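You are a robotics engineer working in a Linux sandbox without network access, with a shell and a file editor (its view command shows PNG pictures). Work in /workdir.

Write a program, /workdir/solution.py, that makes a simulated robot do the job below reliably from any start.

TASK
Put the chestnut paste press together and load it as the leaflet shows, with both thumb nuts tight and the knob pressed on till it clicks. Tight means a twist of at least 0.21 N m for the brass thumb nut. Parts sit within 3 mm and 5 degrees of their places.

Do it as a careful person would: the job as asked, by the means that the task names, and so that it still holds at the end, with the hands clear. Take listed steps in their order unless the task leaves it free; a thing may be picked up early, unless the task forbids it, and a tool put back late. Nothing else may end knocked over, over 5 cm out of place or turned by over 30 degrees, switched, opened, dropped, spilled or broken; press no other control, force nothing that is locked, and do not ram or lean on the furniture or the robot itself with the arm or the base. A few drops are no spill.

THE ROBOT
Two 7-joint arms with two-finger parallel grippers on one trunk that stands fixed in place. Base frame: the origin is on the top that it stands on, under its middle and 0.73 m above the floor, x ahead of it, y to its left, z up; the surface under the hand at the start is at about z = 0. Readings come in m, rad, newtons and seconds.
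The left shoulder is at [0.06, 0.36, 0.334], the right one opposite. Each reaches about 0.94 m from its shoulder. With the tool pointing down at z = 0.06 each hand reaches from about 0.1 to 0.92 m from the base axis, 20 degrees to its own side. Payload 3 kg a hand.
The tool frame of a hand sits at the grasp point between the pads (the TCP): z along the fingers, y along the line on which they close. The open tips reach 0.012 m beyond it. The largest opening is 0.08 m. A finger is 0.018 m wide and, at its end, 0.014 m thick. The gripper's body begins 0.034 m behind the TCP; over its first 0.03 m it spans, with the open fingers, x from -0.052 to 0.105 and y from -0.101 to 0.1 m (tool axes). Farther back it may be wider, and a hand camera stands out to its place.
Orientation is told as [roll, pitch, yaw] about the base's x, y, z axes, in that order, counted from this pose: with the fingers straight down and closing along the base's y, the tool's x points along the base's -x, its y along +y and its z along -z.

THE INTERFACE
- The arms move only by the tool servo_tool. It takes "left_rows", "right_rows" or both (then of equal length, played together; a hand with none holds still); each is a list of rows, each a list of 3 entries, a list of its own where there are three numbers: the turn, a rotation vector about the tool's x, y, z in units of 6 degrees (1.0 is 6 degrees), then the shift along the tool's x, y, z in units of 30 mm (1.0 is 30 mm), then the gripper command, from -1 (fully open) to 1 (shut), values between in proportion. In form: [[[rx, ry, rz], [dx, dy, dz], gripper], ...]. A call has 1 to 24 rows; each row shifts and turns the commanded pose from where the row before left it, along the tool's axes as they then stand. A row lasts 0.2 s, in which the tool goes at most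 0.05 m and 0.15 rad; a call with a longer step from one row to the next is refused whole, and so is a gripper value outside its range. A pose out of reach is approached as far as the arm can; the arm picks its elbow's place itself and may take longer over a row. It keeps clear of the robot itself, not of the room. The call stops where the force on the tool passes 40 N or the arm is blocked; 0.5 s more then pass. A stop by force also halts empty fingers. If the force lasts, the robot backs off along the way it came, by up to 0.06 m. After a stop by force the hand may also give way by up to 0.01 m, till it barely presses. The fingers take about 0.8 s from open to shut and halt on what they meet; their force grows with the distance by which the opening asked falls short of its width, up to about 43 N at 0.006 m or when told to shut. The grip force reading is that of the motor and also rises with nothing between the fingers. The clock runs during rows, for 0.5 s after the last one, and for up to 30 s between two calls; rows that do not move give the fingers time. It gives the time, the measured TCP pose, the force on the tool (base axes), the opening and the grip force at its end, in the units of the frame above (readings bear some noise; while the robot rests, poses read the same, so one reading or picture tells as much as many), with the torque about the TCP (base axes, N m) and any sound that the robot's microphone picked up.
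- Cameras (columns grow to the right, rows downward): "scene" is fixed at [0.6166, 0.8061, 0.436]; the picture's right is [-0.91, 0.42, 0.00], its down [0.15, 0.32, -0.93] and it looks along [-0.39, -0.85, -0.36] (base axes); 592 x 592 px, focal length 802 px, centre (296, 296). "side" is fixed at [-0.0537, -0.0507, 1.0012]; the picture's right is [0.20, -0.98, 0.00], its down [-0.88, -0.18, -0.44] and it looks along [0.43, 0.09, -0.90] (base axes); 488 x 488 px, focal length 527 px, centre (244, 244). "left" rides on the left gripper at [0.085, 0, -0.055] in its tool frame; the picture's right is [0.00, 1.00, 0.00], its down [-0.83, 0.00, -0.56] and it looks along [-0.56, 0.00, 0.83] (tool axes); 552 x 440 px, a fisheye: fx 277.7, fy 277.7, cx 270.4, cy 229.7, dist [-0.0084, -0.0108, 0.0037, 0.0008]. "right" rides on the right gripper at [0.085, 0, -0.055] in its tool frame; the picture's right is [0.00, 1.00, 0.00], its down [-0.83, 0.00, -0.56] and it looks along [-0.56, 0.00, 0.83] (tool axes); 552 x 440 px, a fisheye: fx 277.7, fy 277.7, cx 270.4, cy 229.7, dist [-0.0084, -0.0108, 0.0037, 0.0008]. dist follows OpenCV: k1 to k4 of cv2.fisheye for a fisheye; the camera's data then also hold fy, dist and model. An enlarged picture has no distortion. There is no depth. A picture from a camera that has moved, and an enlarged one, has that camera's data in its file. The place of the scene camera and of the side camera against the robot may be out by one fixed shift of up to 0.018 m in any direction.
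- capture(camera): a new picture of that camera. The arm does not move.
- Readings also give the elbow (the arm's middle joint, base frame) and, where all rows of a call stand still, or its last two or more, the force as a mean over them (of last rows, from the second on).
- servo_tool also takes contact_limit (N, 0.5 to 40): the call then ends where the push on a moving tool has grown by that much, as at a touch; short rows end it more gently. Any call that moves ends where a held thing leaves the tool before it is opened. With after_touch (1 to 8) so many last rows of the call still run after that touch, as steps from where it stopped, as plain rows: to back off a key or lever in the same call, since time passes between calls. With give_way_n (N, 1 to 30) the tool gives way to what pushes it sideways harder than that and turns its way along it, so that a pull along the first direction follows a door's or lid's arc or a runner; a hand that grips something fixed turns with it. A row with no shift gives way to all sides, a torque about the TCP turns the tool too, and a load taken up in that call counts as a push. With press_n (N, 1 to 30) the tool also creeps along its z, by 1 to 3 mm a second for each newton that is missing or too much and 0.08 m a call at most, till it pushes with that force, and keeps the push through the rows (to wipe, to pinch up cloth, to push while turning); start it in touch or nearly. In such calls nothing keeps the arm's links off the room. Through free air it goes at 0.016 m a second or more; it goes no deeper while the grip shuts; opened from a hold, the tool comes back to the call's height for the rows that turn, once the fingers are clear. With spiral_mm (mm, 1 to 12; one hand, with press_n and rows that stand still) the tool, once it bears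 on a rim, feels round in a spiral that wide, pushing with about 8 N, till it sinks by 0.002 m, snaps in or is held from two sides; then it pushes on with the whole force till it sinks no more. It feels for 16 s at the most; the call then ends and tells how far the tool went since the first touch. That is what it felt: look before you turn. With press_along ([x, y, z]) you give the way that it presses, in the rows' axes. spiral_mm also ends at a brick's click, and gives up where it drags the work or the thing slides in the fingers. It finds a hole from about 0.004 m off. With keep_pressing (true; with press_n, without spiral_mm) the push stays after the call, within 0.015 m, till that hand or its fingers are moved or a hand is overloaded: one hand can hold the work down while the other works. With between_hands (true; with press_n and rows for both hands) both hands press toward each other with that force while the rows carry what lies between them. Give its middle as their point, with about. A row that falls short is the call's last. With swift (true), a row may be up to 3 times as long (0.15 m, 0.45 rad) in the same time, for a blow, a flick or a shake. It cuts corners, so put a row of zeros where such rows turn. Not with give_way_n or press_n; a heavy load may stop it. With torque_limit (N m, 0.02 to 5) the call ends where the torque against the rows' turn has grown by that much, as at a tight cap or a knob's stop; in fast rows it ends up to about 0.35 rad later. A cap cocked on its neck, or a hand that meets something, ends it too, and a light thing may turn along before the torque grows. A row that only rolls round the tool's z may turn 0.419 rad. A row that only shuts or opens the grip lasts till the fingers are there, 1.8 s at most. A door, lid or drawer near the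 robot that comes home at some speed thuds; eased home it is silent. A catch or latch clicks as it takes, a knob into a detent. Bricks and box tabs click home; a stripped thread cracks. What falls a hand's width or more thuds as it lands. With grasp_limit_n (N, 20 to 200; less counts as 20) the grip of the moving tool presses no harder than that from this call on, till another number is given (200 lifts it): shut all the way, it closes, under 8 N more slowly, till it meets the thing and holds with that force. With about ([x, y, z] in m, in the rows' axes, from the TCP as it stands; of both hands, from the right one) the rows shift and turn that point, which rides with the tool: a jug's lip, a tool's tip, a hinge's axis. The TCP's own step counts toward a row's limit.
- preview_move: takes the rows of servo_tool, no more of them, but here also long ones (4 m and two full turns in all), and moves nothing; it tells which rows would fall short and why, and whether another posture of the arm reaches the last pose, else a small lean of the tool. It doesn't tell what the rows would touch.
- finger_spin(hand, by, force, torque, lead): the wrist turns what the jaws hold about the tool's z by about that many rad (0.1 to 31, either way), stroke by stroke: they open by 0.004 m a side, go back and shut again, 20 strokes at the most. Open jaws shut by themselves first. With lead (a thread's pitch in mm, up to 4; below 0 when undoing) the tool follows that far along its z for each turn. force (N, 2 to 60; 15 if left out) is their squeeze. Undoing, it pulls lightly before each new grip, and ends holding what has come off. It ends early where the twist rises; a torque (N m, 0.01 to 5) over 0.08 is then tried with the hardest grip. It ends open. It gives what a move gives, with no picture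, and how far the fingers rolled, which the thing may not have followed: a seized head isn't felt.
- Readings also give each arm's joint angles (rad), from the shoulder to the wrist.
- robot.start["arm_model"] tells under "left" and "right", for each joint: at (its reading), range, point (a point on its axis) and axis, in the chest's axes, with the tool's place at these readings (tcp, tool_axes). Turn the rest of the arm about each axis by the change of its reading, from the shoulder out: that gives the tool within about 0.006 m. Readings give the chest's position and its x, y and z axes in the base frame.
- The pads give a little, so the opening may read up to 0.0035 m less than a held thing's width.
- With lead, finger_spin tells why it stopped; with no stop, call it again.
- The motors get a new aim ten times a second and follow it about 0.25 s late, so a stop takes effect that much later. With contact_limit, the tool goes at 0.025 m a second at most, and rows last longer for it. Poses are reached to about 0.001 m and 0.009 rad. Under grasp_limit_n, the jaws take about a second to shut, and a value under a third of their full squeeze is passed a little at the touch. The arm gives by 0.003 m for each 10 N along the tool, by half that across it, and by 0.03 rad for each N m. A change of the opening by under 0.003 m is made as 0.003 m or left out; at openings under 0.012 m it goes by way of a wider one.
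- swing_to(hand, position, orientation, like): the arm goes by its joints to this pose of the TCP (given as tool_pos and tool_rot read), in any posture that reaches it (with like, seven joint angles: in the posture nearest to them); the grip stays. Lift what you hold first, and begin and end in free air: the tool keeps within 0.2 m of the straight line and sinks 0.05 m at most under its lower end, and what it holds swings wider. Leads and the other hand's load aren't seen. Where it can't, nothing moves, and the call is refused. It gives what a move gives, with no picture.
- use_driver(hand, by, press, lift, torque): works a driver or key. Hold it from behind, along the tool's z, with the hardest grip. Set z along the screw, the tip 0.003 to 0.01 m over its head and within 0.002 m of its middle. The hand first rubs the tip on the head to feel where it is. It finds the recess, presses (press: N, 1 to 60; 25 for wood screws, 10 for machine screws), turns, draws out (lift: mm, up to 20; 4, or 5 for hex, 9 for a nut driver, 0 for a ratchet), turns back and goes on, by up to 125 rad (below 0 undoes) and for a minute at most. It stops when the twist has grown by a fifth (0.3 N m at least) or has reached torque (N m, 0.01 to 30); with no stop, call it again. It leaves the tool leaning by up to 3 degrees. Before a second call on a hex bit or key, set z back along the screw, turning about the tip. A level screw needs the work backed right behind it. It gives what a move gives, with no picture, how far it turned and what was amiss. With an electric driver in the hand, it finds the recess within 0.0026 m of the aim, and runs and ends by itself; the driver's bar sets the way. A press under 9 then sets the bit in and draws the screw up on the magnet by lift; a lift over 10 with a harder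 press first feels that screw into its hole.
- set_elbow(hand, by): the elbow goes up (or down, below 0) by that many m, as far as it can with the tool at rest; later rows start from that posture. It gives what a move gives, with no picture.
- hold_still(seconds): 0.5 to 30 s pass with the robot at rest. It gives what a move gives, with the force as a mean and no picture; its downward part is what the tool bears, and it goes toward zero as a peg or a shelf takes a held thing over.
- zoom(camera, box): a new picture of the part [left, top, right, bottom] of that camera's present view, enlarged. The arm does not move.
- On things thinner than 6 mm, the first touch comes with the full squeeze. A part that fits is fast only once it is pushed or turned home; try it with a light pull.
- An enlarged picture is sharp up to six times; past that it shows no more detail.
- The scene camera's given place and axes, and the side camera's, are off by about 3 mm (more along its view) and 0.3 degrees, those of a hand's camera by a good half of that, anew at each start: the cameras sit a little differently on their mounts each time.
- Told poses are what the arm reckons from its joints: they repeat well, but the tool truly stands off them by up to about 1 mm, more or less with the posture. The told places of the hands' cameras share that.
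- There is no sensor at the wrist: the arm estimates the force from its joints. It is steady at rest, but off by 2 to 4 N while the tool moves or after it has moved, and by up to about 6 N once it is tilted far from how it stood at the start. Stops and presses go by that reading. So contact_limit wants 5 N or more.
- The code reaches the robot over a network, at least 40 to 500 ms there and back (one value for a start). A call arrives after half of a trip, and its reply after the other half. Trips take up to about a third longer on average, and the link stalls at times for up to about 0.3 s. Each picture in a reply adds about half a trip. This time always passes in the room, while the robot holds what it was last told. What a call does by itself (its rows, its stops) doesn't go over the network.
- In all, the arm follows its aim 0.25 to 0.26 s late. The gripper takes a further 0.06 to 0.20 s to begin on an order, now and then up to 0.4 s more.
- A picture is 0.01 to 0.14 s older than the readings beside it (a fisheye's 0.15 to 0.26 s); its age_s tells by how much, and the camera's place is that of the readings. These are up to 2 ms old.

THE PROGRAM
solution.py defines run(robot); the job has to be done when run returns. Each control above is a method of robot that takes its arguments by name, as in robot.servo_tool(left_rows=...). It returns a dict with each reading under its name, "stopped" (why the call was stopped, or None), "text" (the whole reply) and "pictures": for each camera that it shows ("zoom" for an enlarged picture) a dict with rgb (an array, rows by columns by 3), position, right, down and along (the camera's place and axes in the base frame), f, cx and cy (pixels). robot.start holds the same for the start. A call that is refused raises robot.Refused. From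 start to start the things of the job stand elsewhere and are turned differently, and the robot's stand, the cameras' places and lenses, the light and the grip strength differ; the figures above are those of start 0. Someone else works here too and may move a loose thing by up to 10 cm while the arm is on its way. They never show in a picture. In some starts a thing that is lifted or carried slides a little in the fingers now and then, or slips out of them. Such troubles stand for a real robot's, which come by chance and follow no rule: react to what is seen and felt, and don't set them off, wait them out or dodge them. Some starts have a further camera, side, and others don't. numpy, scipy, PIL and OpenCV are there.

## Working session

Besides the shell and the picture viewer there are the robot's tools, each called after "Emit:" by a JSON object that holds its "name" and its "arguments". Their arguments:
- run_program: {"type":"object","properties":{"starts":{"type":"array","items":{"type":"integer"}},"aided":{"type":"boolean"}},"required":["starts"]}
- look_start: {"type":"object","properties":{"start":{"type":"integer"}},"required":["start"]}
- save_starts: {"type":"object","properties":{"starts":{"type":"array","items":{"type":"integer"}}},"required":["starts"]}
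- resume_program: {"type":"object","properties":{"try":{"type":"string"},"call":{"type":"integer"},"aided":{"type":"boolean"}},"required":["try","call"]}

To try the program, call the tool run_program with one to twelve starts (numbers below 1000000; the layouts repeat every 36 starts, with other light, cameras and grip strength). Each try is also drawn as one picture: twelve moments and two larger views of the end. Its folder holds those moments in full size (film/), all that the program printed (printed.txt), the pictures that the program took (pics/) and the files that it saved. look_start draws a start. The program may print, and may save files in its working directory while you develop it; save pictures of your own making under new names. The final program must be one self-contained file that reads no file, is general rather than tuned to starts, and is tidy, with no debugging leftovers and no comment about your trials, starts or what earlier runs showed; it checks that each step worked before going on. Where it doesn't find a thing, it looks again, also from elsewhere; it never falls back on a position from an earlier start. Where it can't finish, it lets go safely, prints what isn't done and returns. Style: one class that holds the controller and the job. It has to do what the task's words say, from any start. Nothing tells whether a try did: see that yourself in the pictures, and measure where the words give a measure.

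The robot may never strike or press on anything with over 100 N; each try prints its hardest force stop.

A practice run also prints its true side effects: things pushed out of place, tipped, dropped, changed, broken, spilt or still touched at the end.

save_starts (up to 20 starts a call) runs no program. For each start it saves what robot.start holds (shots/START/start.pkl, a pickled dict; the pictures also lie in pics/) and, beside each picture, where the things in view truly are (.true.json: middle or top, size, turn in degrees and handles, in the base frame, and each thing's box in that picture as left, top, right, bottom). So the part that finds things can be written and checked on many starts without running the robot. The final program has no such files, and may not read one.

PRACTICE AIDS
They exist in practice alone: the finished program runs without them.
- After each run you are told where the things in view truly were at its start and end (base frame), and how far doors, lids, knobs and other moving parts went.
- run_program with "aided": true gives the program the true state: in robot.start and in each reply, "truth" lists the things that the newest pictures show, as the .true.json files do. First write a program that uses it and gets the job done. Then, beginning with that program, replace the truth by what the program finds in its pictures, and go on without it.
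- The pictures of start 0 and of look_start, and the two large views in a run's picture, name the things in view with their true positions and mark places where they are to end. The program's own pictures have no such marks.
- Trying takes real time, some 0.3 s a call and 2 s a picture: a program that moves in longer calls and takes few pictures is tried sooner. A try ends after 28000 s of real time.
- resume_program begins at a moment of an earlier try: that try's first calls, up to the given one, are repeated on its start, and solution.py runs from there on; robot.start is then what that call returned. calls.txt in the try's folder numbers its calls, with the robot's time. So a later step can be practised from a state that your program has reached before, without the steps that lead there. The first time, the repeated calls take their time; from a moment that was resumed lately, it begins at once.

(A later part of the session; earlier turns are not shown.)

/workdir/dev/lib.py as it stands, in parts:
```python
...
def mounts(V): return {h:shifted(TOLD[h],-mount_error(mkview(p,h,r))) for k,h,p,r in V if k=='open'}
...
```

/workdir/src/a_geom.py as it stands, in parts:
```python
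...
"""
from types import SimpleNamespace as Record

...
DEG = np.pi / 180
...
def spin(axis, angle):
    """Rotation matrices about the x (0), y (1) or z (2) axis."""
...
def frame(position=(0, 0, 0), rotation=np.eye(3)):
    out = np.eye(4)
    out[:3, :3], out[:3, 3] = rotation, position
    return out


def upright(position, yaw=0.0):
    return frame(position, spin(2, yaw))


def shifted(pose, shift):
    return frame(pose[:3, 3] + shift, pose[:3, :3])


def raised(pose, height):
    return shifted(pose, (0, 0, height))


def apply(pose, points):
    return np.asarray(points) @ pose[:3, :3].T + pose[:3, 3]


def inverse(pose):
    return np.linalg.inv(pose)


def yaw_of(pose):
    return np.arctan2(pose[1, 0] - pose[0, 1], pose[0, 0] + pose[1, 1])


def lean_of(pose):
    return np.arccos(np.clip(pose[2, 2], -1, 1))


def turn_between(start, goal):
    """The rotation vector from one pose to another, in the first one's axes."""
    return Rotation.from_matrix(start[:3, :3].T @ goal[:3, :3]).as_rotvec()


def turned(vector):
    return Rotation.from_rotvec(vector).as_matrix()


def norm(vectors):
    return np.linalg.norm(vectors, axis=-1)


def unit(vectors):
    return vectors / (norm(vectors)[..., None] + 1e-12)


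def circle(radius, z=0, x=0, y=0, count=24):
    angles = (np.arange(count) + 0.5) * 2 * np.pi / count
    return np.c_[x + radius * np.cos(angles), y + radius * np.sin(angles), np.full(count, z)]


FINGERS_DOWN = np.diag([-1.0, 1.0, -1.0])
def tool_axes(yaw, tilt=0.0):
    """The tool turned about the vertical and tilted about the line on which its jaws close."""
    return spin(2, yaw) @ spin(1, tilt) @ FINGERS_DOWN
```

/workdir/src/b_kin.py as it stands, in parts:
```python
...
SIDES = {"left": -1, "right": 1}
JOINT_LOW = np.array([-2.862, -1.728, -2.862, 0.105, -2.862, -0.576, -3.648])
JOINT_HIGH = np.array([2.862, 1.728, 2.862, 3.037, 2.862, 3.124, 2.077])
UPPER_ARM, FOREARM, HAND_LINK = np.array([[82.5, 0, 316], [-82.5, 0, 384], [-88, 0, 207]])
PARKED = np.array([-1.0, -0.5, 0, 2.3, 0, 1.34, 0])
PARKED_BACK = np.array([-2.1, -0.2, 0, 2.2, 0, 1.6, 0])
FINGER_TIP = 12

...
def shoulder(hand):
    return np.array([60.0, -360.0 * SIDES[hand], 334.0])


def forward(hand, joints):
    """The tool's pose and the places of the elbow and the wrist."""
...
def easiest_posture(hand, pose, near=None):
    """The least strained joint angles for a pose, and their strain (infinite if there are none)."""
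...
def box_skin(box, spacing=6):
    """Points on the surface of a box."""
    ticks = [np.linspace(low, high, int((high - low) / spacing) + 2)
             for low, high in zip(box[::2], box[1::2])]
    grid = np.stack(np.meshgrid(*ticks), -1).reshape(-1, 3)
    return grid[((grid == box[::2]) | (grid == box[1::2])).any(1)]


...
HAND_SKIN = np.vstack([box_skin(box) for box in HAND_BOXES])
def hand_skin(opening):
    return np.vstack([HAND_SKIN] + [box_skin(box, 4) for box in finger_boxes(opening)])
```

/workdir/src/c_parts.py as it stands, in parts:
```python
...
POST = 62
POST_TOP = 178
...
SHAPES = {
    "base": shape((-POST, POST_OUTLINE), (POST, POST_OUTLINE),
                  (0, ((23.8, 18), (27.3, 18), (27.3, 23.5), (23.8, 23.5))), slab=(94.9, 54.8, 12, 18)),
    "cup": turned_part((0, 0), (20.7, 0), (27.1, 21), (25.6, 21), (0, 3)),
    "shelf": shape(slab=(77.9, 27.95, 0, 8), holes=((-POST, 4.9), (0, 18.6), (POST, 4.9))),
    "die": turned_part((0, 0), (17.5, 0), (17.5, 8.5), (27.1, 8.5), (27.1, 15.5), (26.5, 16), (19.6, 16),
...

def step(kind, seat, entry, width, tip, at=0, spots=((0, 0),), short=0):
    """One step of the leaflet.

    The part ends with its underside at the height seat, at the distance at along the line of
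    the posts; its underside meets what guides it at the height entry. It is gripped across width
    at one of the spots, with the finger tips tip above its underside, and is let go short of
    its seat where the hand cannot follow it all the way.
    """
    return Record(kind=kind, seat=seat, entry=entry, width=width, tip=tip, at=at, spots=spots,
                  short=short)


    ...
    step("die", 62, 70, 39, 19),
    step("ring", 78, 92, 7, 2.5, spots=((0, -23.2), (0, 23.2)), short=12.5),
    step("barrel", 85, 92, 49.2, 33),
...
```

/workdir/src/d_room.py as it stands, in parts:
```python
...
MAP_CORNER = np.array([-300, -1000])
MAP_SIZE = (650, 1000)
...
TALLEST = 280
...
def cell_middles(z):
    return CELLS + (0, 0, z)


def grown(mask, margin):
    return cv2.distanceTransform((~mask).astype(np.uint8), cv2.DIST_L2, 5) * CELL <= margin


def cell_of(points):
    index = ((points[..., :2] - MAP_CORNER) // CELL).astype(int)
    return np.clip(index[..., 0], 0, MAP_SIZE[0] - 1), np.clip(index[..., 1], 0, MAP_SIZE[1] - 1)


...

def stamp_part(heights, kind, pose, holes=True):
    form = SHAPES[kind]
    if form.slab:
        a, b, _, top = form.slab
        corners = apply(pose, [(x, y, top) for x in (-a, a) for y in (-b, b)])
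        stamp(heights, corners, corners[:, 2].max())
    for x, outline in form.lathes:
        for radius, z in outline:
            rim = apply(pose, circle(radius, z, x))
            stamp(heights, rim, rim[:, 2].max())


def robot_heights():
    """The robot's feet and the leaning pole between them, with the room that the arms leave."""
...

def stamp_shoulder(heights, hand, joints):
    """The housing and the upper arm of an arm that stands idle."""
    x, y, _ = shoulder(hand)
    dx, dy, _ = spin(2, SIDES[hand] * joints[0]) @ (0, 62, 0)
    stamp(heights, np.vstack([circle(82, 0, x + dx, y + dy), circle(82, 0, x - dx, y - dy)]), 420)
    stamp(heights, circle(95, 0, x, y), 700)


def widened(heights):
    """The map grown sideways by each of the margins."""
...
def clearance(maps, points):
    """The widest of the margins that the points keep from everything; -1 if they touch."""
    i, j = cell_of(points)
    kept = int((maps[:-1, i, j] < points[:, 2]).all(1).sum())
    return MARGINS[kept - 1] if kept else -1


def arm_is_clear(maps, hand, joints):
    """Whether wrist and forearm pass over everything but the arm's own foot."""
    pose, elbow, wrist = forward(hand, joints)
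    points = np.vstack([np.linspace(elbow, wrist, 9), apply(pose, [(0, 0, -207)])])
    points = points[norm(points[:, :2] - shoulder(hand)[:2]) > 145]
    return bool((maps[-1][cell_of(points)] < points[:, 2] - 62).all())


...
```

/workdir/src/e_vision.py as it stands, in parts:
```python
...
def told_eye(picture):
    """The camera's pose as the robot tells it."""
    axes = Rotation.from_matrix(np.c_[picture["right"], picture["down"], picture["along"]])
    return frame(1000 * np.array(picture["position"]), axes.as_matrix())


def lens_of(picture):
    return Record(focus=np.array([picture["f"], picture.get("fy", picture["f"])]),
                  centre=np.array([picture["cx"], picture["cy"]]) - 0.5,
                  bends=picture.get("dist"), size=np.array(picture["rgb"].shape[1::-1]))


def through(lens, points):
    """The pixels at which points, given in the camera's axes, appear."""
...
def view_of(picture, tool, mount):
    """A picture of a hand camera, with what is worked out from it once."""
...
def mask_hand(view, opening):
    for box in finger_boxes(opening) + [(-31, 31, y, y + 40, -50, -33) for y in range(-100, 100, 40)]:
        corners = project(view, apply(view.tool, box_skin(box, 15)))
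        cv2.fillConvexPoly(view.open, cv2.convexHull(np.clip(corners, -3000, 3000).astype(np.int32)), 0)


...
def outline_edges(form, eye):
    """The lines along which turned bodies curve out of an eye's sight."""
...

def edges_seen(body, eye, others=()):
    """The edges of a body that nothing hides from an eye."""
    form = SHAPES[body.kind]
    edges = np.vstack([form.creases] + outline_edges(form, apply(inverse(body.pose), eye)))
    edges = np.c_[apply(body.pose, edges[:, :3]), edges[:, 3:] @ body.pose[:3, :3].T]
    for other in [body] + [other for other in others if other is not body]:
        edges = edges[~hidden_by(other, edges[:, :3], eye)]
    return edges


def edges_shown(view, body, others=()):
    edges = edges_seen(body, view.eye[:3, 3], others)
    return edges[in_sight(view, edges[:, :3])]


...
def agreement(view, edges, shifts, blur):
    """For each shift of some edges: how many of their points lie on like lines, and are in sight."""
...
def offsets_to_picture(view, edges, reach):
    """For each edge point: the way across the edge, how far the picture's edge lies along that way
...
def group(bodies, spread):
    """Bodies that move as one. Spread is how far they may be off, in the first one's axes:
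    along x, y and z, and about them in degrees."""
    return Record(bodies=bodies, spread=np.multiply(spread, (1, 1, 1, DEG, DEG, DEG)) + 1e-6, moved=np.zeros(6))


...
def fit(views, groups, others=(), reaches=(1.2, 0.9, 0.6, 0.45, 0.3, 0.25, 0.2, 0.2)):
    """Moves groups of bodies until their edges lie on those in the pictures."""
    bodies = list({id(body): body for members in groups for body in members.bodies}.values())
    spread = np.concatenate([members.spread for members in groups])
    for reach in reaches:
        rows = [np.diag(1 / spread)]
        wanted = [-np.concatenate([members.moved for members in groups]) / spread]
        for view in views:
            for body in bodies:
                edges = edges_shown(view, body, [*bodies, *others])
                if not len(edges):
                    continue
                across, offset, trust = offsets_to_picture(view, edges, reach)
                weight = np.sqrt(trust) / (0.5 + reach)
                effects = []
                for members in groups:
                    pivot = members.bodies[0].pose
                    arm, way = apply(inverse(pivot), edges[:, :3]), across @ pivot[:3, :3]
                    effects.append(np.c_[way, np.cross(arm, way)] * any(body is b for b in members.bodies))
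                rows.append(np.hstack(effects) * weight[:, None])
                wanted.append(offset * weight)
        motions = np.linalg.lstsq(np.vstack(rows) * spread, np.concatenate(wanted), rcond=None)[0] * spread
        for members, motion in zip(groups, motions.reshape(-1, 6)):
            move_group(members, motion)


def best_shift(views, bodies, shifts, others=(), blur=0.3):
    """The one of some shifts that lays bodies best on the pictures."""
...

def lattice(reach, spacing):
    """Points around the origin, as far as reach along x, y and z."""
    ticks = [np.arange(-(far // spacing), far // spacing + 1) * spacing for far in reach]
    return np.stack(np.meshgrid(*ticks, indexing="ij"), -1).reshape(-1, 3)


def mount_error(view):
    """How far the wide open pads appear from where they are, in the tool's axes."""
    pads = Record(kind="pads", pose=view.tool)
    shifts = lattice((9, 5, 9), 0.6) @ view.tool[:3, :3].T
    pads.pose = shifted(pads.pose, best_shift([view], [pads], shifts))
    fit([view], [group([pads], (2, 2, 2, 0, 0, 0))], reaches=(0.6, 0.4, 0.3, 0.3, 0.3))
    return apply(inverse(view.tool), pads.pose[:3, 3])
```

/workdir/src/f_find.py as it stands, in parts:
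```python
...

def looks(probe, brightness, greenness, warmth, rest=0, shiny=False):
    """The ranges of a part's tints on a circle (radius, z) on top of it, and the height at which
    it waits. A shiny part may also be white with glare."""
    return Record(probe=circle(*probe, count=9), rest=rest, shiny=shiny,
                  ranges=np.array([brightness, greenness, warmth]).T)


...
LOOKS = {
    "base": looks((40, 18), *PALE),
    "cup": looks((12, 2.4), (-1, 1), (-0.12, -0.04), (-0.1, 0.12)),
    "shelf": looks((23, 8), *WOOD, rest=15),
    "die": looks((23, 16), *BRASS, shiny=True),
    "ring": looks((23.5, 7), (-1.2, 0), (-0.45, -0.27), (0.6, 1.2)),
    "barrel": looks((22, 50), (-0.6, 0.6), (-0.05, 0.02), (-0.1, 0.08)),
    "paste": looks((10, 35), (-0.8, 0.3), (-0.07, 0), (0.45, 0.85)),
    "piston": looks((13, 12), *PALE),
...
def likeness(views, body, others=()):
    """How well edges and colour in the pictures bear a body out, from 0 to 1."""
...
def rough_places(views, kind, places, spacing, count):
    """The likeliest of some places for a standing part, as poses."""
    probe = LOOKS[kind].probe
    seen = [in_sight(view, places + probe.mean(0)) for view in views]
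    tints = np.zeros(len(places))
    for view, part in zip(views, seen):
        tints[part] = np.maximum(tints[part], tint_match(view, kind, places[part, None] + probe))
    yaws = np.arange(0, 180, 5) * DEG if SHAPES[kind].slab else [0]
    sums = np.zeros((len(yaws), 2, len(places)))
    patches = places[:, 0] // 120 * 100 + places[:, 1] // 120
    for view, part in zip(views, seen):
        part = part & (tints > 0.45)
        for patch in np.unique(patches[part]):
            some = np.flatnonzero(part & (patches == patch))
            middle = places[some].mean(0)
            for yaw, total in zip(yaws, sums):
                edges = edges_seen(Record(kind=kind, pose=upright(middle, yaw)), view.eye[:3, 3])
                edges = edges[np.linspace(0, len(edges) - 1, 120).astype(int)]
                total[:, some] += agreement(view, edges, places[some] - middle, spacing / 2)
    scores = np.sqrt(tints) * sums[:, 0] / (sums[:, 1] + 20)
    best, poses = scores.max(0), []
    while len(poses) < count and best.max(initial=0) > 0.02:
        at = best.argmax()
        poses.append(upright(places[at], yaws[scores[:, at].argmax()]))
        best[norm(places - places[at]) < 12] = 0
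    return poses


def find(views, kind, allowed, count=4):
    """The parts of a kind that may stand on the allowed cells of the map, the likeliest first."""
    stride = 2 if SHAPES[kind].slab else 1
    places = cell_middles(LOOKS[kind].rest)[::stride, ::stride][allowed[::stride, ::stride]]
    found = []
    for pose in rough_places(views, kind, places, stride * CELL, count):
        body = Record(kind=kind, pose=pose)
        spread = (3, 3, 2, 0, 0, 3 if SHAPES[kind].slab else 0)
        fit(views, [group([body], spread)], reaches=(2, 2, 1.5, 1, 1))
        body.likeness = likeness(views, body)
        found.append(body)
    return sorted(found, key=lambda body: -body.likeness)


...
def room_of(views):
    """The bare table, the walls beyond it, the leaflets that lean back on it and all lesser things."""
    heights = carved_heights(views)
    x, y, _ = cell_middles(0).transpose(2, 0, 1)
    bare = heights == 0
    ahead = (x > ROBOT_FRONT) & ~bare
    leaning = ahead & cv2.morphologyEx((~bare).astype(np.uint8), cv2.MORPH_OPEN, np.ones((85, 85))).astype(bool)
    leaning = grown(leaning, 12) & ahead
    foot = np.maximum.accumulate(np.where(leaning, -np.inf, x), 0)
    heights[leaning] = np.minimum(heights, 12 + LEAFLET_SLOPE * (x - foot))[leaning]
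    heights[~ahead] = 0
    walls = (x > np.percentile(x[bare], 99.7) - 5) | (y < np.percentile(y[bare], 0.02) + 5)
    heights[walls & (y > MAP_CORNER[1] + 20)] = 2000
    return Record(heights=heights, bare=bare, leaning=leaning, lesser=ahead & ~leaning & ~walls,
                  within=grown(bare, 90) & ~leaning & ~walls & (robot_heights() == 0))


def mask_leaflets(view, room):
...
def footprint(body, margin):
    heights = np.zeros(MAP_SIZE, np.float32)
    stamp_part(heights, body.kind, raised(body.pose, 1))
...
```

```bash
cd /workdir && cat runs/*/printed.txt | grep -o "stopped.*" | sed 's/[0-9]\+/N/g' | cut -c1-200 | sort | uniq -c | sort -rn | head -20; tail -5 runs/016_start0/calls.txt | cut -c1-250; head -8 runs/016_start0/calls.txt | cut -c1-200; grep -n "total 2[5-9]\|total 3" -B1 runs/016_start0/printed.txt | cut -c1-260; tail -32 runs/016_start0/printed.txt | cut -c1-200
```

```text
      9 stopped', 'text', 't', 'chest position', 'chest axes', 'stops so far', 'truth', 'pictures']
      8 stopped in row N (right hand): the force on the tool changed by as much as was asked; the commanded pose now lies on the row's line, as far along as the tool got 
      6 stopped', 'text', 't', 'chest position', 'chest axes', 'stops so far', 'fingers rolled', 'strokes', 'truth', 'pictures']
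      6 stopped in row N (left hand): the force on the tool changed by as much as was asked; the commanded pose now lies on the row's line, as far along as the tool got 
      5 stopped in row N (left hand): the force on the tool changed by as much 
      3 stopped (right hand): the force on the tool passed its limit at N N (the readings are from after the stop); the commanded pose is now the measured one 
      1 stopped': None, 'text': 'right hand would fall short: row N, N, N (row N: joint N at its end (N is at the shoulder); short by N.N m and N.N rad; no clear posture reaches the last pose from here; it do
      1 stopped': None, 'text': 'every row is in reach', 'every row is in reach': '', 'truth': [{'name': 'press base', 'centre': [N.N, N.N, N.N], 'size': [N.N, N.N, N.N], 'yaw': N.N, 'tilt': N, 'foot_top_z': 
      1 stopped', 'text', 'taken', 'truth', 'pictures']) N.N
      1 stopped', 'text', 't', 'left_tool_pos', 'left_tool_rot', 'left_contact_force', 'left_wrist_torque', 'left_opening', 'left_gripper_force', 'left_joint angles', 'left_elbow', 'right_tool_pos', 'right_to
      1 stopped', 'text', 't', 'chest position', 'chest axes', 'heard', 'stops so far', 'truth', 'pictures']
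      1 stopped in row N (right hand): the torque grew by the amount asked; t 
      1 stopped in row N (right hand): the held thing left the tool; the commanded pose is now the measured one
      1 stopped in row N (right hand): the force on the tool passed its limit at N N (the readings are from after the stop); the commanded pose is now the measured one [] t N.N
      1 stopped in row N (right hand): the force on the tool changed by as mu 
      1 stopped in row N (left hand): the force on the tool passed its limit a 
454 998.0 s servo_tool
455 1000.5 s servo_tool
456 1002.6 s servo_tool
457 1003.1 s zoom
458 1004.6 s servo_tool
1 1.2 s servo_tool
2 4.3 s swing_to
3 6.0 s servo_tool
4 9.2 s swing_to
5 9.7 s capture
6 13.8 s swing_to
7 15.2 s servo_tool
8 18.3 s swing_to
62- 888.1 right grip 38 z=182.8 F[-2.1 -0.2 -0.5] w=37.8 g=0.2  
63:  total 25.7 [0.267, 0.282] -161.0
--
68- 900.7 right grip 38 z=182.0 F[-1.3 -0.7  1.3] w=37.8 g=0.0  
69:  total 29.8 [0.267, 0.282] -161.0
--
74- 912.7 right grip 38 z=182.0 F[-0.9 -0.5 -0.7] w=37.8 g=0.0  
75:  total 33.9 [0.267, 0.282] -161.0
--
80- 925.7 right grip 38 z=181.9 F[-2.5  0.   0.3] w=38.1 g=0.0  
81:  total 37.4 [0.267, 0.282] -161.0
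 979.3 left glide z=221.3 err [0.1 0.  0.5] rot [0. 0. 0.] F[-2.2 -0.5  4.8] w=36.0 g=42.9  
[] ['stopped', 'text', 't', 'chest position', 'chest axes', 'stops so far', 'truth', 'pictures']
[('paste', [0.089, 0.124]), ('piston', [0.122, 0.207]), ('knob', [0.199, 0.224])]
 981.5 left glide z=220.9 err [0.5 0.4 1.1] rot [ 0. -2.  0.] F[-3.9 -1.2  4.8] w=36.0 g=42.7  
[] ['stopped', 'text', 't', 'chest position', 'chest axes', 'stops so far', 'truth', 'pictures']
[('paste', [0.089, 0.124]), ('piston', [0.121, 0.207]), ('knob', [0.199, 0.224])]
 983.4 left glide z=219.7 err [-0.4  0.   0.3] rot [-1.  2. -0.] F[-1.6  0.   7.7] w=36.0 g=43.1  
[] ['stopped', 'text', 't', 'chest position', 'chest axes', 'stops so far', 'truth', 'pictures']
[('paste', [0.088, 0.124]), ('piston', [0.12, 0.206]), ('knob', [0.198, 0.223])]
 985.5 left glide z=219.0 err [ 0.5 -0.3  0.8] rot [-0. -2.  0.] F[-2.4  0.2  9.9] w=36.0 g=42.7  
[] ['stopped', 'text', 't', 'chest position', 'chest axes', 'stops so far', 'truth', 'pictures']
[('paste', [0.088, 0.123]), ('piston', [0.12, 0.205]), ('knob', [0.197, 0.222])]
 987.6 left glide z=218.8 err [-0.5 -0.4  1.3] rot [ 0.  2. -0.] F[-1.2  0.1 11.5] w=36.0 g=42.2  
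[] ['stopped', 'text', 't', 'chest position', 'chest axes', 'stops so far', 'truth', 'pictures']
[('paste', [0.088, 0.123]), ('piston', [0.12, 0.205]), ('knob', [0.197, 0.222])]
 989.5 left glide z=218.0 err [0.5 0.  0.7] rot [-2. -2.  1.] F[-1.9 -1.1 12.9] w=36.0 g=43.1  
[] ['stopped', 'text', 't', 'chest position', 'chest axes', 'stops so far', 'truth', 'pictures']
[('paste', [0.088, 0.123]), ('piston', [0.119, 0.204]), ('knob', [0.196, 0.221])]
 991.5 left glide z=217.1 err [-0.2  0.1  0.6] rot [0. 0. 0.] F[-1.2 -0.4 13.4] w=36.0 g=43.2  
[] ['stopped', 'text', 't', 'chest position', 'chest axes', 'stops so far', 'truth', 'pictures']
[('paste', [0.087, 0.122]), ('piston', [0.118, 0.203]), ('knob', [0.195, 0.22])]
 993.6 left glide z=216.3 err [ 0.  -0.4  0.7] rot [-2. -0.  0.] F[-0.5 -0.2 14.2] w=36.0 g=43.0  
[] ['stopped', 'text', 't', 'chest position', 'chest axes', 'stops so far', 'truth', 'pictures']
[('paste', [0.087, 0.122]), ('piston', [0.117, 0.202]), ('knob', [0.194, 0.219])]
 995.6 left glide z=219.2 err [ 0.  -0.7  4.4] rot [ 5.  2. -0.] F[-2.7  2.1 27.6] w=36.0 g=42.9  
['heard: snap'] ['stopped', 'text', 't', 'chest position', 'chest axes', 'heard', 'stops so far', 'truth', 'pictures']
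[('paste', [0.089, 0.125]), ('piston', [0.122, 0.208]), ('knob', [0.199, 0.224])]
 998.0 left glide z=221.4 err [ 0.1  0.2 -1.8] rot [-1. -3. -1.] F[-3.   1.  21.5] w=36.0 g=42.9  
1000.5 left grip 46 z=221.7 F[-0.5 -2.  -0.4] w=46.1 g=0.1  
1002.6 left glide z=239.6 err [-0.4  1.  -9.1] rot [-0. -2.  0.] F[-2.6 -1.1 -0.7] w=46.1 g=0.1  
   final [ -0.6   0.8 200.2] {'name': 'round knob', 'centre': [0.181, 0.005, 0.213], 'size': [0.038, 0.038, 0.025], 'yaw': -140.0, 'tilt': 0, 'foot_top_z': [0.2, 0.225]}
1004.6 left glide z=290.0 err [-0.2  0.3  0. ] rot [-2.  5. -3.] F[-1.1 -0.4 -0.7] w=46.1 g=0.1  
```

```bash
cd /workdir && python3 - <<'E'
import re
def sub(f,a,b):
    s=open(f).read();assert s.count(a)==1,(f,a,s.count(a));open(f,'w').write(s.replace(a,b))
sub('src/a_geom.py','from types import','from functools import lru_cache\nfrom types import')
sub('src/b_kin.py','''PARKED = np.array([-1.0, -0.5, 0, 2.3, 0, 1.34, 0])
PARKED_BACK = np.array([-2.1, -0.2, 0, 2.2, 0, 1.6, 0])
''','''PARKED = np.array([-2.1, -0.3, 0, 2.45, 0, 1.14, 0])
''')
s=open('src/c_parts.py').read()
s=s[:s.index('def step(kind')]+'''def leaflet_step(kind, seat, gates, width, tip, at=0, spots=((0, 0),), short=0):
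    """One step of the leaflet.

    The part ends with its underside at the height seat, at the distance at along the line of the
    posts. On the way down it has to pass the gates, each a part that guides it and the height at
    which they meet. It is gripped across width at one of the spots, with the finger tips tip above
    its underside, and is let go short of its seat where the hand cannot follow it all the way.
    """
    return Record(kind=kind, seat=seat, gates=gates, width=width, tip=tip, at=at, spots=spots,
                  short=short)


ON_POSTS = [("base", POST_TOP)]
LEAFLET = [
    leaflet_step("cup", 18, [("base", 23.5)], 54, 10),
    leaflet_step("shelf", 62, ON_POSTS, 11.7, 1.5, spots=((0, -22.15), (0, 22.15))),
    leaflet_step("die", 62, [("shelf", 70)], 39, 19),
    leaflet_step("ring", 78, [("die", 92)], 7, 2.5, spots=((0, 23.2),), short=12.5),
    leaflet_step("barrel", 85, [("die", 92)], 49.2, 33),
    leaflet_step("paste", 92, [("barrel", 135)], 36.8, 25, short=20),
    leaflet_step("piston", 127, [("barrel", 135)], 12, 57, short=1),
    leaflet_step("sleeve", 70, ON_POSTS, 18, 71, at=-POST),
    leaflet_step("sleeve", 70, ON_POSTS, 18, 71, at=POST),
    leaflet_step("bar", 152, [("base", 212), *ON_POSTS], 34, 2, spots=((-42, 0), (42, 0))),
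    leaflet_step("bush", 152, [("piston", 212), ("piston", 202), ("bar", 162)], 30, 12.5, short=5),
    leaflet_step("nut", 162, ON_POSTS, 28, 8, at=-POST, short=6),
    leaflet_step("nut", 162, ON_POSTS, 28, 8, at=POST, short=6),
    leaflet_step("knob", 203, [("piston", 212)], 38, 10, short=2),
]
LEAFLET[3].spots = ((0, -23.2), (0, 23.2))


def bounds(body, margin):
    """Points around a body."""
    form = SHAPES[body.kind]
    if form.slab:
        a, b = np.add(form.slab[:2], margin)
        outline = box_skin((-a, a, -b, b, 0, 0), 15)
    else:
        outline = circle(form.radius + margin, count=12)
    return apply(body.pose, np.vstack([outline, outline + (0, 0, form.height)]))


def alike(kind, pose):
    """The poses that a part's symmetry makes the same."""
    return [pose @ upright((0, 0, 0), yaw * DEG) for yaw in range(0, 360, 180 if SHAPES[kind].slab else 10)]


'''
s=s.replace('spots=((0, 23.2),), short=12.5','spots=((0, -23.2), (0, 23.2)), short=12.5').replace('LEAFLET[3].spots = ((0, -23.2), (0, 23.2))\n','')
open('src/c_parts.py','w').write(s)

s=open('src/d_room.py').read()
s=s[:s.index('def arm_is_clear')]
s=s.replace('def stamp_part(heights, kind, pose, holes=True):','def stamp_part(heights, kind, pose):')
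s=s.replace('''def stamp_shoulder(heights, hand, joints):
    """The housing and the upper arm of an arm that stands idle."""''','''def stamp_parked(heights, hand):
    """The housing and the upper arm of an arm that stands idle."""''').replace('SIDES[hand] * joints[0]','SIDES[hand] * PARKED[0]')
open('src/d_room.py','w').write(s)

sub('src/e_vision.py','''    for reach in reaches:
        rows = [np.diag(1 / spread)]
        wanted = [-np.concatenate([members.moved for members in groups]) / spread]
        for view in views:
            for body in bodies:
                edges = edges_shown(view, body, [*bodies, *others])
                if not len(edges):
                    continue
                across, offset, trust = offsets_to_picture(view, edges, reach)
                weight = np.sqrt(trust) / (0.5 + reach)
                effects = []
                for members in groups:
                    pivot = members.bodies[0].pose
                    arm, way = apply(inverse(pivot), edges[:, :3]), across @ pivot[:3, :3]
                    effects.append(np.c_[way, np.cross(arm, way)] * any(body is b for b in members.bodies))
                rows.append(np.hstack(effects) * weight[:, None])
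                wanted.append(offset * weight)
''','''    shown = [(view, body, carried(inverse(body.pose), edges_shown(view, body, [*bodies, *others])))
             for view in views for body in bodies]
    for reach in reaches:
        rows = [np.diag(1 / spread)]
        wanted = [-np.concatenate([members.moved for members in groups]) / spread]
        for view, body, own_edges in shown:
            if not len(own_edges):
                continue
            edges = carried(body.pose, own_edges)
            across, offset, trust = offsets_to_picture(view, edges, reach)
            weight = np.sqrt(trust) / (0.5 + reach)
            effects = []
            for members in groups:
                pivot = members.bodies[0].pose
                arm, way = apply(inverse(pivot), edges[:, :3]), across @ pivot[:3, :3]
                effects.append(np.c_[way, np.cross(arm, way)] * any(body is b for b in members.bodies))
            rows.append(np.hstack(effects) * weight[:, None])
            wanted.append(offset * weight)
''')
sub('src/e_vision.py','''def edges_seen(body, eye, others=()):''','''def carried(pose, edges):
    return np.c_[apply(pose, edges[:, :3]), edges[:, 3:] @ pose[:3, :3].T]


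def edges_seen(body, eye, others=()):''')
sub('src/e_vision.py','''    edges = np.vstack([form.creases] + outline_edges(form, apply(inverse(body.pose), eye)))
    edges = np.c_[apply(body.pose, edges[:, :3]), edges[:, 3:] @ body.pose[:3, :3].T]
''','''    edges = carried(body.pose, np.vstack([form.creases] + outline_edges(form, apply(inverse(body.pose), eye))))
''')
sub('src/e_vision.py','''def lattice(reach''','''def support(view, bodies, others=()):
    """The share of some bodies' edges that a picture bears out."""
    edges = np.vstack([edges_shown(view, body, [*bodies, *others]) for body in bodies])
    return agreement(view, edges, np.zeros((1, 3)), 0)[0, 0] / (len(edges) + 20) if len(edges) else 0


def lattice(reach''')

sub('src/f_find.py','''    stride = 2 if SHAPES[kind].slab else 1
    places = cell_middles(LOOKS[kind].rest)[::stride, ::stride][allowed[::stride, ::stride]]
''','''    stride = 2 if SHAPES[kind].slab else 1
    places = np.vstack([cell_middles(z)[::stride, ::stride][allowed[::stride, ::stride]] for z in LOOKS[kind].rests])
''')
sub('src/f_find.py','''def looks(probe, brightness, greenness, warmth, rest=0, shiny=False):
    """The ranges of a part's tints on a circle (radius, z) on top of it, and the height at which
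    it waits. A shiny part may also be white with glare."""
    return Record(probe=circle(*probe, count=9), rest=rest, shiny=shiny,''','''def looks(probe, brightness, greenness, warmth, holder=0, shiny=False):
    """The ranges of a part's tints on a circle (radius, z) on top of it, and the height of the
    holder on which it may wait. A shiny part may also be white with glare."""
    return Record(probe=circle(*probe, count=9), rests=sorted({0, holder}), shiny=shiny,''')
s=open('src/f_find.py').read().replace('rest=15','holder=15').replace('rest=12','holder=12').replace('(0.45, 0.85)),','(0.45, 0.85), holder=4),')
s=s.replace('''        best[norm(places - places[at]) < 12] = 0''','''        best[norm(places[:, :2] - places[at, :2]) < 12] = 0''')
s=s.replace('''    walls = (x > np.percentile(x[bare], 99.7) - 5) | (y < np.percentile(y[bare], 0.02) + 5)
    heights[walls & (y > MAP_CORNER[1] + 20)] = 2000
''','''    walls = (x > x[bare.sum(1) > 40].max() - 5) | (y < y[:, bare.sum(0) > 15].min() + 5)
    heights[walls & (y > MAP_CORNER[1] + 20)] = 2000
''')
s+='''

def take_out(room, part):
    """Takes a part out of the room's map and lowers what it rests on to the height of a holder."""
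    own = footprint(part, 6)
    if part.pose[2, 3] > 2 or part.kind == "paste":
        _, labels = cv2.connectedComponents(room.lesser.astype(np.uint8))
        holder = room.lesser & np.isin(labels, labels[own]) & footprint(part, 60)
        room.heights[holder] = np.minimum(room.heights[holder], 14)
    else:
        room.bare |= own
    room.heights[own & (room.heights <= TALLEST)] = 0
'''
open('src/f_find.py','w').write(s)
E
cat > src/g_plan.py <<'E'


# ----------------------------------------------------------------------------------------------
# Planning
# ----------------------------------------------------------------------------------------------

TILTS = np.array([0, 12, -12, 24, -24, 36, -36]) * DEG
TILT_COST = 12
RELAY_COST = 7


def grasp_of(step, spot, tilt):
    """The tool's pose in the frame of the part that it holds."""
    axes = tool_axes(0, tilt)
    height = step.tip + 6 * np.cos(tilt) + 9 * abs(np.sin(tilt))
    return frame((*spot, height) - (FINGER_TIP - 6) * axes[:, 2], axes)


def arm_is_clear(maps, hand, joints):
    """Whether wrist and forearm pass over everything but the arm's own foot."""
    pose, elbow, wrist = forward(hand, joints)
    points = np.vstack([np.linspace(elbow, wrist, 9), apply(pose, [(0, 0, -207)])])
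    points = points[norm(points[:, :2] - shoulder(hand)[:2]) > 145]
    return bool((maps[-1][cell_of(points)] < points[:, 2] - 62).all())


def descent_to(maps, hand, tool, skin, crest):
    """The postures in which an arm goes straight down to a pose from the height crest, and their
    cost; None if it can't."""
    room = clearance(maps, apply(tool, skin))
    if room < 2:
        return None
    low, strain = easiest_posture(hand, tool)
    if low is None or not arm_is_clear(maps, hand, low):
        return None
    high = low
    for rise in np.linspace(0, max(crest - tool[2, 3], 30), 4)[1:]:
        high, more = easiest_posture(hand, raised(tool, rise), high)
        if high is None:
            return None
        strain = max(strain, more)
    return Record(hand=hand, tool=tool, low=low, high=high, cost=strain + 20 / room)


def free_roll(maps, hand, joints, skin):
    """The range of the last joint, about its present angle, in which the hand touches nothing."""
    pose, ends = forward(hand, joints)[0], []
    for way in (-0.1, 0.1):
        roll = 0
        while (JOINT_LOW[6] + 0.45 < joints[6] + roll + way < JOINT_HIGH[6] - 0.45 and clearance(
                maps, apply(pose @ upright((0, 0, 0), SIDES[hand] * (roll + way)), skin)) >= 4):
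            roll += way
        ends.append(joints[6] + roll)
    return ends


def route(maps, hand, start, goal, skin, splits=4):
    """Postures to swing through, so that each leg is nearly straight and clear of the room."""
    line = np.linspace(start, goal, 17)
    poses = [forward(hand, joints)[0] for joints in line]
    path = np.array([pose[:3, 3] for pose in poses])
    stray = norm(path - np.linspace(path[0], path[-1], len(path))).max()
    rooms = [clearance(maps, apply(pose, skin)) for pose in poses]
    if (stray < 150 and path[:, 2].min() > min(path[0, 2], path[-1, 2]) - 30
            and min(rooms) >= min(rooms[0], rooms[-1], 30)):
        return [goal]
    if not splits:
        raise RuntimeError("no clear way for the arm")
    way = (path[0] + path[-1]) / 2 - shoulder(hand)
    way[0] = min(way[0], 420)
    if norm(way[:2]) < 380:
        way[:2] = 380 * unit(path[8, :2] - shoulder(hand)[:2])
    way[2] = max(way[2], 0) + 10
    middle, _ = easiest_posture(hand, frame(shoulder(hand) + way, poses[8][:3, :3]), line[8])
    middle = line[8] if middle is None else middle
    legs = route(maps, hand, start, middle, skin, splits - 1) + route(maps, hand, middle, goal, skin, splits - 1)
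    if min(rooms[0], rooms[-1]) > clearance(maps, apply(forward(hand, middle)[0], skin)) < 6:
        raise RuntimeError("no clear way for the arm")
    return legs


def free_places(kind, taken):
    """Poses in which a part can stand on the table, well clear of the cells that are taken."""
    crowded = grown(taken, 12)
    places = lattice((150, 480, 0), 30) + (390, 0, 0)
    poses = [upright(place, yaw * DEG) for place in places[norm((places - (400, 0, 0)) * (1.5, 1, 0)).argsort()]
             for yaw in (range(0, 180, 30) if SHAPES[kind].slab else [0])]
    a, b = SHAPES[kind].slab[:2] if SHAPES[kind].slab else [SHAPES[kind].radius + 10] * 2
    cover = box_skin((-a, a, -b, b, 0, 0), 8)
    return [pose for pose in poses if not crowded[cell_of(apply(pose, cover))].any()]
E
cat > src/h_job.py <<'E'


# ----------------------------------------------------------------------------------------------
# The job
# ----------------------------------------------------------------------------------------------

# Where each hand camera looks at the table from (x, y, yaw), first and when that isn't enough.
STATIONS = [{"left": [(360, 520, 0), (450, 180, 0), (220, 140, 0)],
             "right": [(360, -480, 0), (450, -180, 0), (220, -140, 0)]},
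            {"left": [(260, 680, -40), (470, 380, -60), (380, 60, -30)],
             "right": [(260, -640, 40), (470, -380, 60), (380, -60, 30)]}]
SEARCH_ORDER = ["shelf", "bar", "ring", "die", "paste", "bush", "nut", "knob", "piston", "sleeve", "cup", "barrel"]
GENTLY_GRIPPED = ("cup", "ring", "barrel")
PASTE_OPENING = 33.5
PITCH = 1.5
NUDGES = [[(0, 0, 0)], [(0, 0, 0), *circle(1.3, count=4)], [(0, 0, 0), *circle(2.2, count=6)]]
ATTEMPTS = 6


class Job:
    """Drives the robot through the leaflet. A move that goes wrong raises RuntimeError."""

    def __init__(self, robot):
        self.robot = robot
        self.readings = robot.start
        self.asked = {hand: self.opening(hand) for hand in SIDES}
        self.fisheyes = {hand: lens_of(robot.start["pictures"][hand]) for hand in SIDES}
        self.told_mounts = {hand: inverse(self.pose(hand)) @ told_eye(robot.start["pictures"][hand])
                            for hand in SIDES}
        self.mounts = {}
        self.room = Record(heights=np.zeros(MAP_SIZE, np.float32))
        self.loose = []
        self.press = []
        self.to_do = list(LEAFLET)
        self.hand = "left"
        self.load = None
        self.clicked = False
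        self.doubted = []
        self.shunned = []

    # Readings and plain moves of the working hand

    def pose(self, hand=None):
        hand = hand or self.hand
        axes = Rotation.from_euler("xyz", self.readings[hand + "_tool_rot"]).as_matrix() @ FINGERS_DOWN
        return frame(1000 * np.array(self.readings[hand + "_tool_pos"]), axes)

    def opening(self, hand=None):
        return 1000 * self.readings[(hand or self.hand) + "_opening"]

    def joints(self, hand=None):
        return np.array(self.readings[(hand or self.hand) + "_joint angles"])

    def command(self, name, **arguments):
        """Tells whether the call ended at a touch or a twist that it was asked to feel for."""
        self.readings = getattr(self.robot, name)(**arguments)
        self.clicked |= "snap" in str(self.readings.get("heard"))
        stopped = self.readings["stopped"]
        if stopped and "asked" not in stopped:
            raise RuntimeError(stopped)
        if self.load and self.opening() < self.load.opening - 3:
            raise RuntimeError(f"the {self.load.part.kind} has left the fingers")
        return bool(stopped)

    def play(self, rows, **options):
        """Plays rows, each a turn and a shift in the tool's axes."""
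        grip = float(np.clip(1 - self.asked[self.hand] / 40, -1, 1))
        rows = [[(np.array(turn) / (6 * DEG)).tolist(), (np.array(shift) / 30).tolist(), grip] for turn, shift in rows]
        return any(self.command("servo_tool", **{self.hand + "_rows": rows[first:first + 24]}, **options)
                   for first in range(0, len(rows), 24))

    def glide(self, goal, pace, settle=False, **options):
        """Moves the tool straight to a pose, by pace a row."""
        start = self.pose()
        turn, way = turn_between(start, goal), goal[:3, 3] - start[:3, 3]
        count = int(max(norm(way) / pace, norm(turn) / 0.12)) + 1
        rows = [(turn / count, way @ start[:3, :3] @ turned(turn * row / count) / count) for row in range(count)]
        touched = self.play(rows + [np.zeros((2, 3))] * 2 * settle, **options)
        if not touched and norm(self.pose()[:3, 3] - goal[:3, 3]) > 6 + pace / 2:
            raise RuntimeError("the arm fell short of its aim")
        return touched

    def lift(self, height, pace, **options):
        return self.glide(raised(self.pose(), height), pace, **options)

    def grip(self, opening, **options):
        self.asked[self.hand] = min(opening, 80)
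        self.play([np.zeros((2, 3))], **options)

    def skin(self):
        """Points on the hand and its load, in the tool's frame."""
        load = [bounds(Record(kind=self.load.part.kind, pose=inverse(self.load.grasp)), 0)] if self.load else []
        return np.vstack([hand_skin(self.opening())[::2], *load])

    def maps(self, hand, without=None):
        heights = np.maximum(self.room.heights, robot_heights())
        stamp_parked(heights, "left" if hand == "right" else "right")
        for part in self.loose + self.press:
            if part is not without:
                stamp_part(heights, part.kind, part.pose)
        return widened(heights)

    def swing(self, goal):
        for joints in route(self.maps(self.hand), self.hand, self.joints(), goal, self.skin()):
            pose = forward(self.hand, joints)[0]
            self.command("swing_to", hand=self.hand, position=(pose[:3, 3] / 1000).tolist(), like=joints.tolist(),
                         orientation=Rotation.from_matrix(pose[:3, :3] @ FINGERS_DOWN).as_euler("xyz").tolist())

    def rise(self):
        """Takes the hand and its load straight up, slowly at first, until they clear everything."""
        height = TALLEST - FINGER_TIP - apply(self.pose(), self.skin())[:, 2].min()
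        if height > 2:
            slow, tool = min(height, 32), self.pose()
            up = tool[2, :3]
            count = int((height - slow) / 30) + 1
            self.play([((0, 0, 0), up * slow / 4)] * 4 + [((0, 0, 0), up * (height - slow) / count)] * count)

    def park(self):
        if abs(self.joints() - PARKED).max() > 0.5:
            self.swing(PARKED)

    def use(self, hand):
        if hand != self.hand:
            self.park()
            self.hand = hand

    # Looking

    def view(self, picture):
        view = view_of(picture, told_eye(picture) @ inverse(self.told_mounts[self.hand]), self.mounts[self.hand])
        mask_hand(view, self.opening())
        return view

    def zoom(self, middle, half):
        """An enlarged picture of a part of the hand camera's view."""
        middle = np.clip(middle, half, self.fisheyes[self.hand].size - half)
        box = np.r_[middle - half, middle + half].astype(float)
        return self.robot.zoom(camera=self.hand, box=box.tolist())["pictures"]["zoom"]

    def look_at(self, points):
        eye = self.pose() @ self.mounts[self.hand]
        pixels = through(self.fisheyes[self.hand], apply(inverse(eye), points))
        low, high = pixels.min(0), pixels.max(0)
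        return self.view(self.zoom((low + high) / 2, np.clip(max(high - low) / 2, 48, 170)))

    def set_camera_right(self):
        told = self.told_mounts[self.hand]
        picture = self.zoom(self.fisheyes[self.hand].centre + (0, 105), np.array([160, 65]))
        self.mounts[self.hand] = shifted(told, -mount_error(view_of(picture, told_eye(picture) @ inverse(told), told)))

    def survey(self):
        """Maps the table and finds the base and the parts that are still to be fitted."""
        wide, close = [], []
        for stations in STATIONS:
            for hand in sorted(SIDES, key=lambda hand: hand != self.hand):
                self.use(hand)
                self.grip(80)
                for x, y, yaw in stations[hand]:
                    axes = tool_axes(yaw * DEG, 22 * DEG)
                    tool = frame((x, y, 450) - axes @ self.told_mounts[hand][:3, 3], axes)
                    self.swing(easiest_posture(hand, tool)[0])
                    self.play([np.zeros((2, 3))])
                    if hand not in self.mounts:
                        self.set_camera_right()
                    wide.append(self.view(self.robot.capture(camera=hand)["pictures"][hand]))
                    close.append(self.view(self.zoom(self.fisheyes[hand].centre - (0, 60), 150)))
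            self.room = room_of(wide)
            for view in close:
                mask_leaflets(view, self.room)
            if self.find_base(close) and self.find_parts(close):
                break
        if not self.press:
            raise RuntimeError("the base is not to be seen")
        for part in self.press[:1] + self.loose:
            take_out(self.room, part)

    def choose(self, views, kind, allowed):
        """The likeliest part of a kind on the allowed cells; None if nothing is like it."""
        found = find(views, kind, allowed)
        for part in found:
            part.likeness *= 0.6 ** sum(doubt.kind == kind and norm(doubt.pose[:2, 3] - part.pose[:2, 3]) < 10
                                        for doubt in self.doubted)
        best = max(found, key=lambda part: part.likeness, default=None)
        return best if best and best.likeness > 0.45 * LOOKS[kind].usual else None

    def find_base(self, views):
        base = self.choose(views, "base", self.room.within & ~grown(self.room.bare, 30))
        if base and len(self.press) < 3:
            self.move_press(base.pose)
        return bool(self.press)

    def move_press(self, pose):
        self.press = self.press or [Record(kind="base", pose=pose)]
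        change = min(alike("base", pose), key=lambda pose: norm(turn_between(self.press[0].pose, pose)))
        change = change @ inverse(self.press[0].pose)
        for part in self.press:
            part.pose = change @ part.pose
        self.level_press()

    def level_press(self):
        """Stands each part of the press upright at the height of its seat."""
        base = self.press[0].pose
        level = upright(base[:3, 3] * (1, 1, 0), yaw_of(base)) @ inverse(base)
        for part, seat in zip(self.press, [0] + [step.seat for step in LEAFLET]):
            pose = level @ part.pose
            part.pose = upright((*pose[:2, 3], seat), yaw_of(pose))

    def find_parts(self, views):
        """Tells whether all parts were found beyond doubt."""
        self.loose = []
        for kind in sorted((step.kind for step in self.to_do), key=SEARCH_ORDER.index):
            allowed = self.room.within.copy()
            for other in self.press[:1] + self.loose:
                allowed &= ~footprint(other, 0.7 * (SHAPES[kind].slab or (0, SHAPES[kind].radius))[1])
            part = self.choose(views, kind, allowed)
            if part:
                self.loose.append(part)
        return sum(part.likeness > 0.65 * LOOKS[part.kind].usual for part in self.loose) == len(self.to_do)

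    def sight_part(self, part):
        """Measures where a loose part stands, from close by."""
        others = [other for other in self.loose + self.press if other is not part]
        seen = Record(kind=part.kind, pose=part.pose)
        view = self.look_at(bounds(seen, 10))
        seen.pose = shifted(seen.pose, best_shift([view], [seen], lattice((8, 8, 0), 0.5), others))
        lean = 3 if part.kind == "paste" else 0.3
        fit([view], [group([seen], (3, 3, 2, lean, lean, 2 if SHAPES[part.kind].slab else 0))], others)
        if likeness([view], seen, others) < 0.5 * LOOKS[part.kind].usual:
            self.doubted.append(Record(kind=part.kind, pose=part.pose))
            raise RuntimeError(f"the {part.kind} is not where it was")
        part.pose = seen.pose

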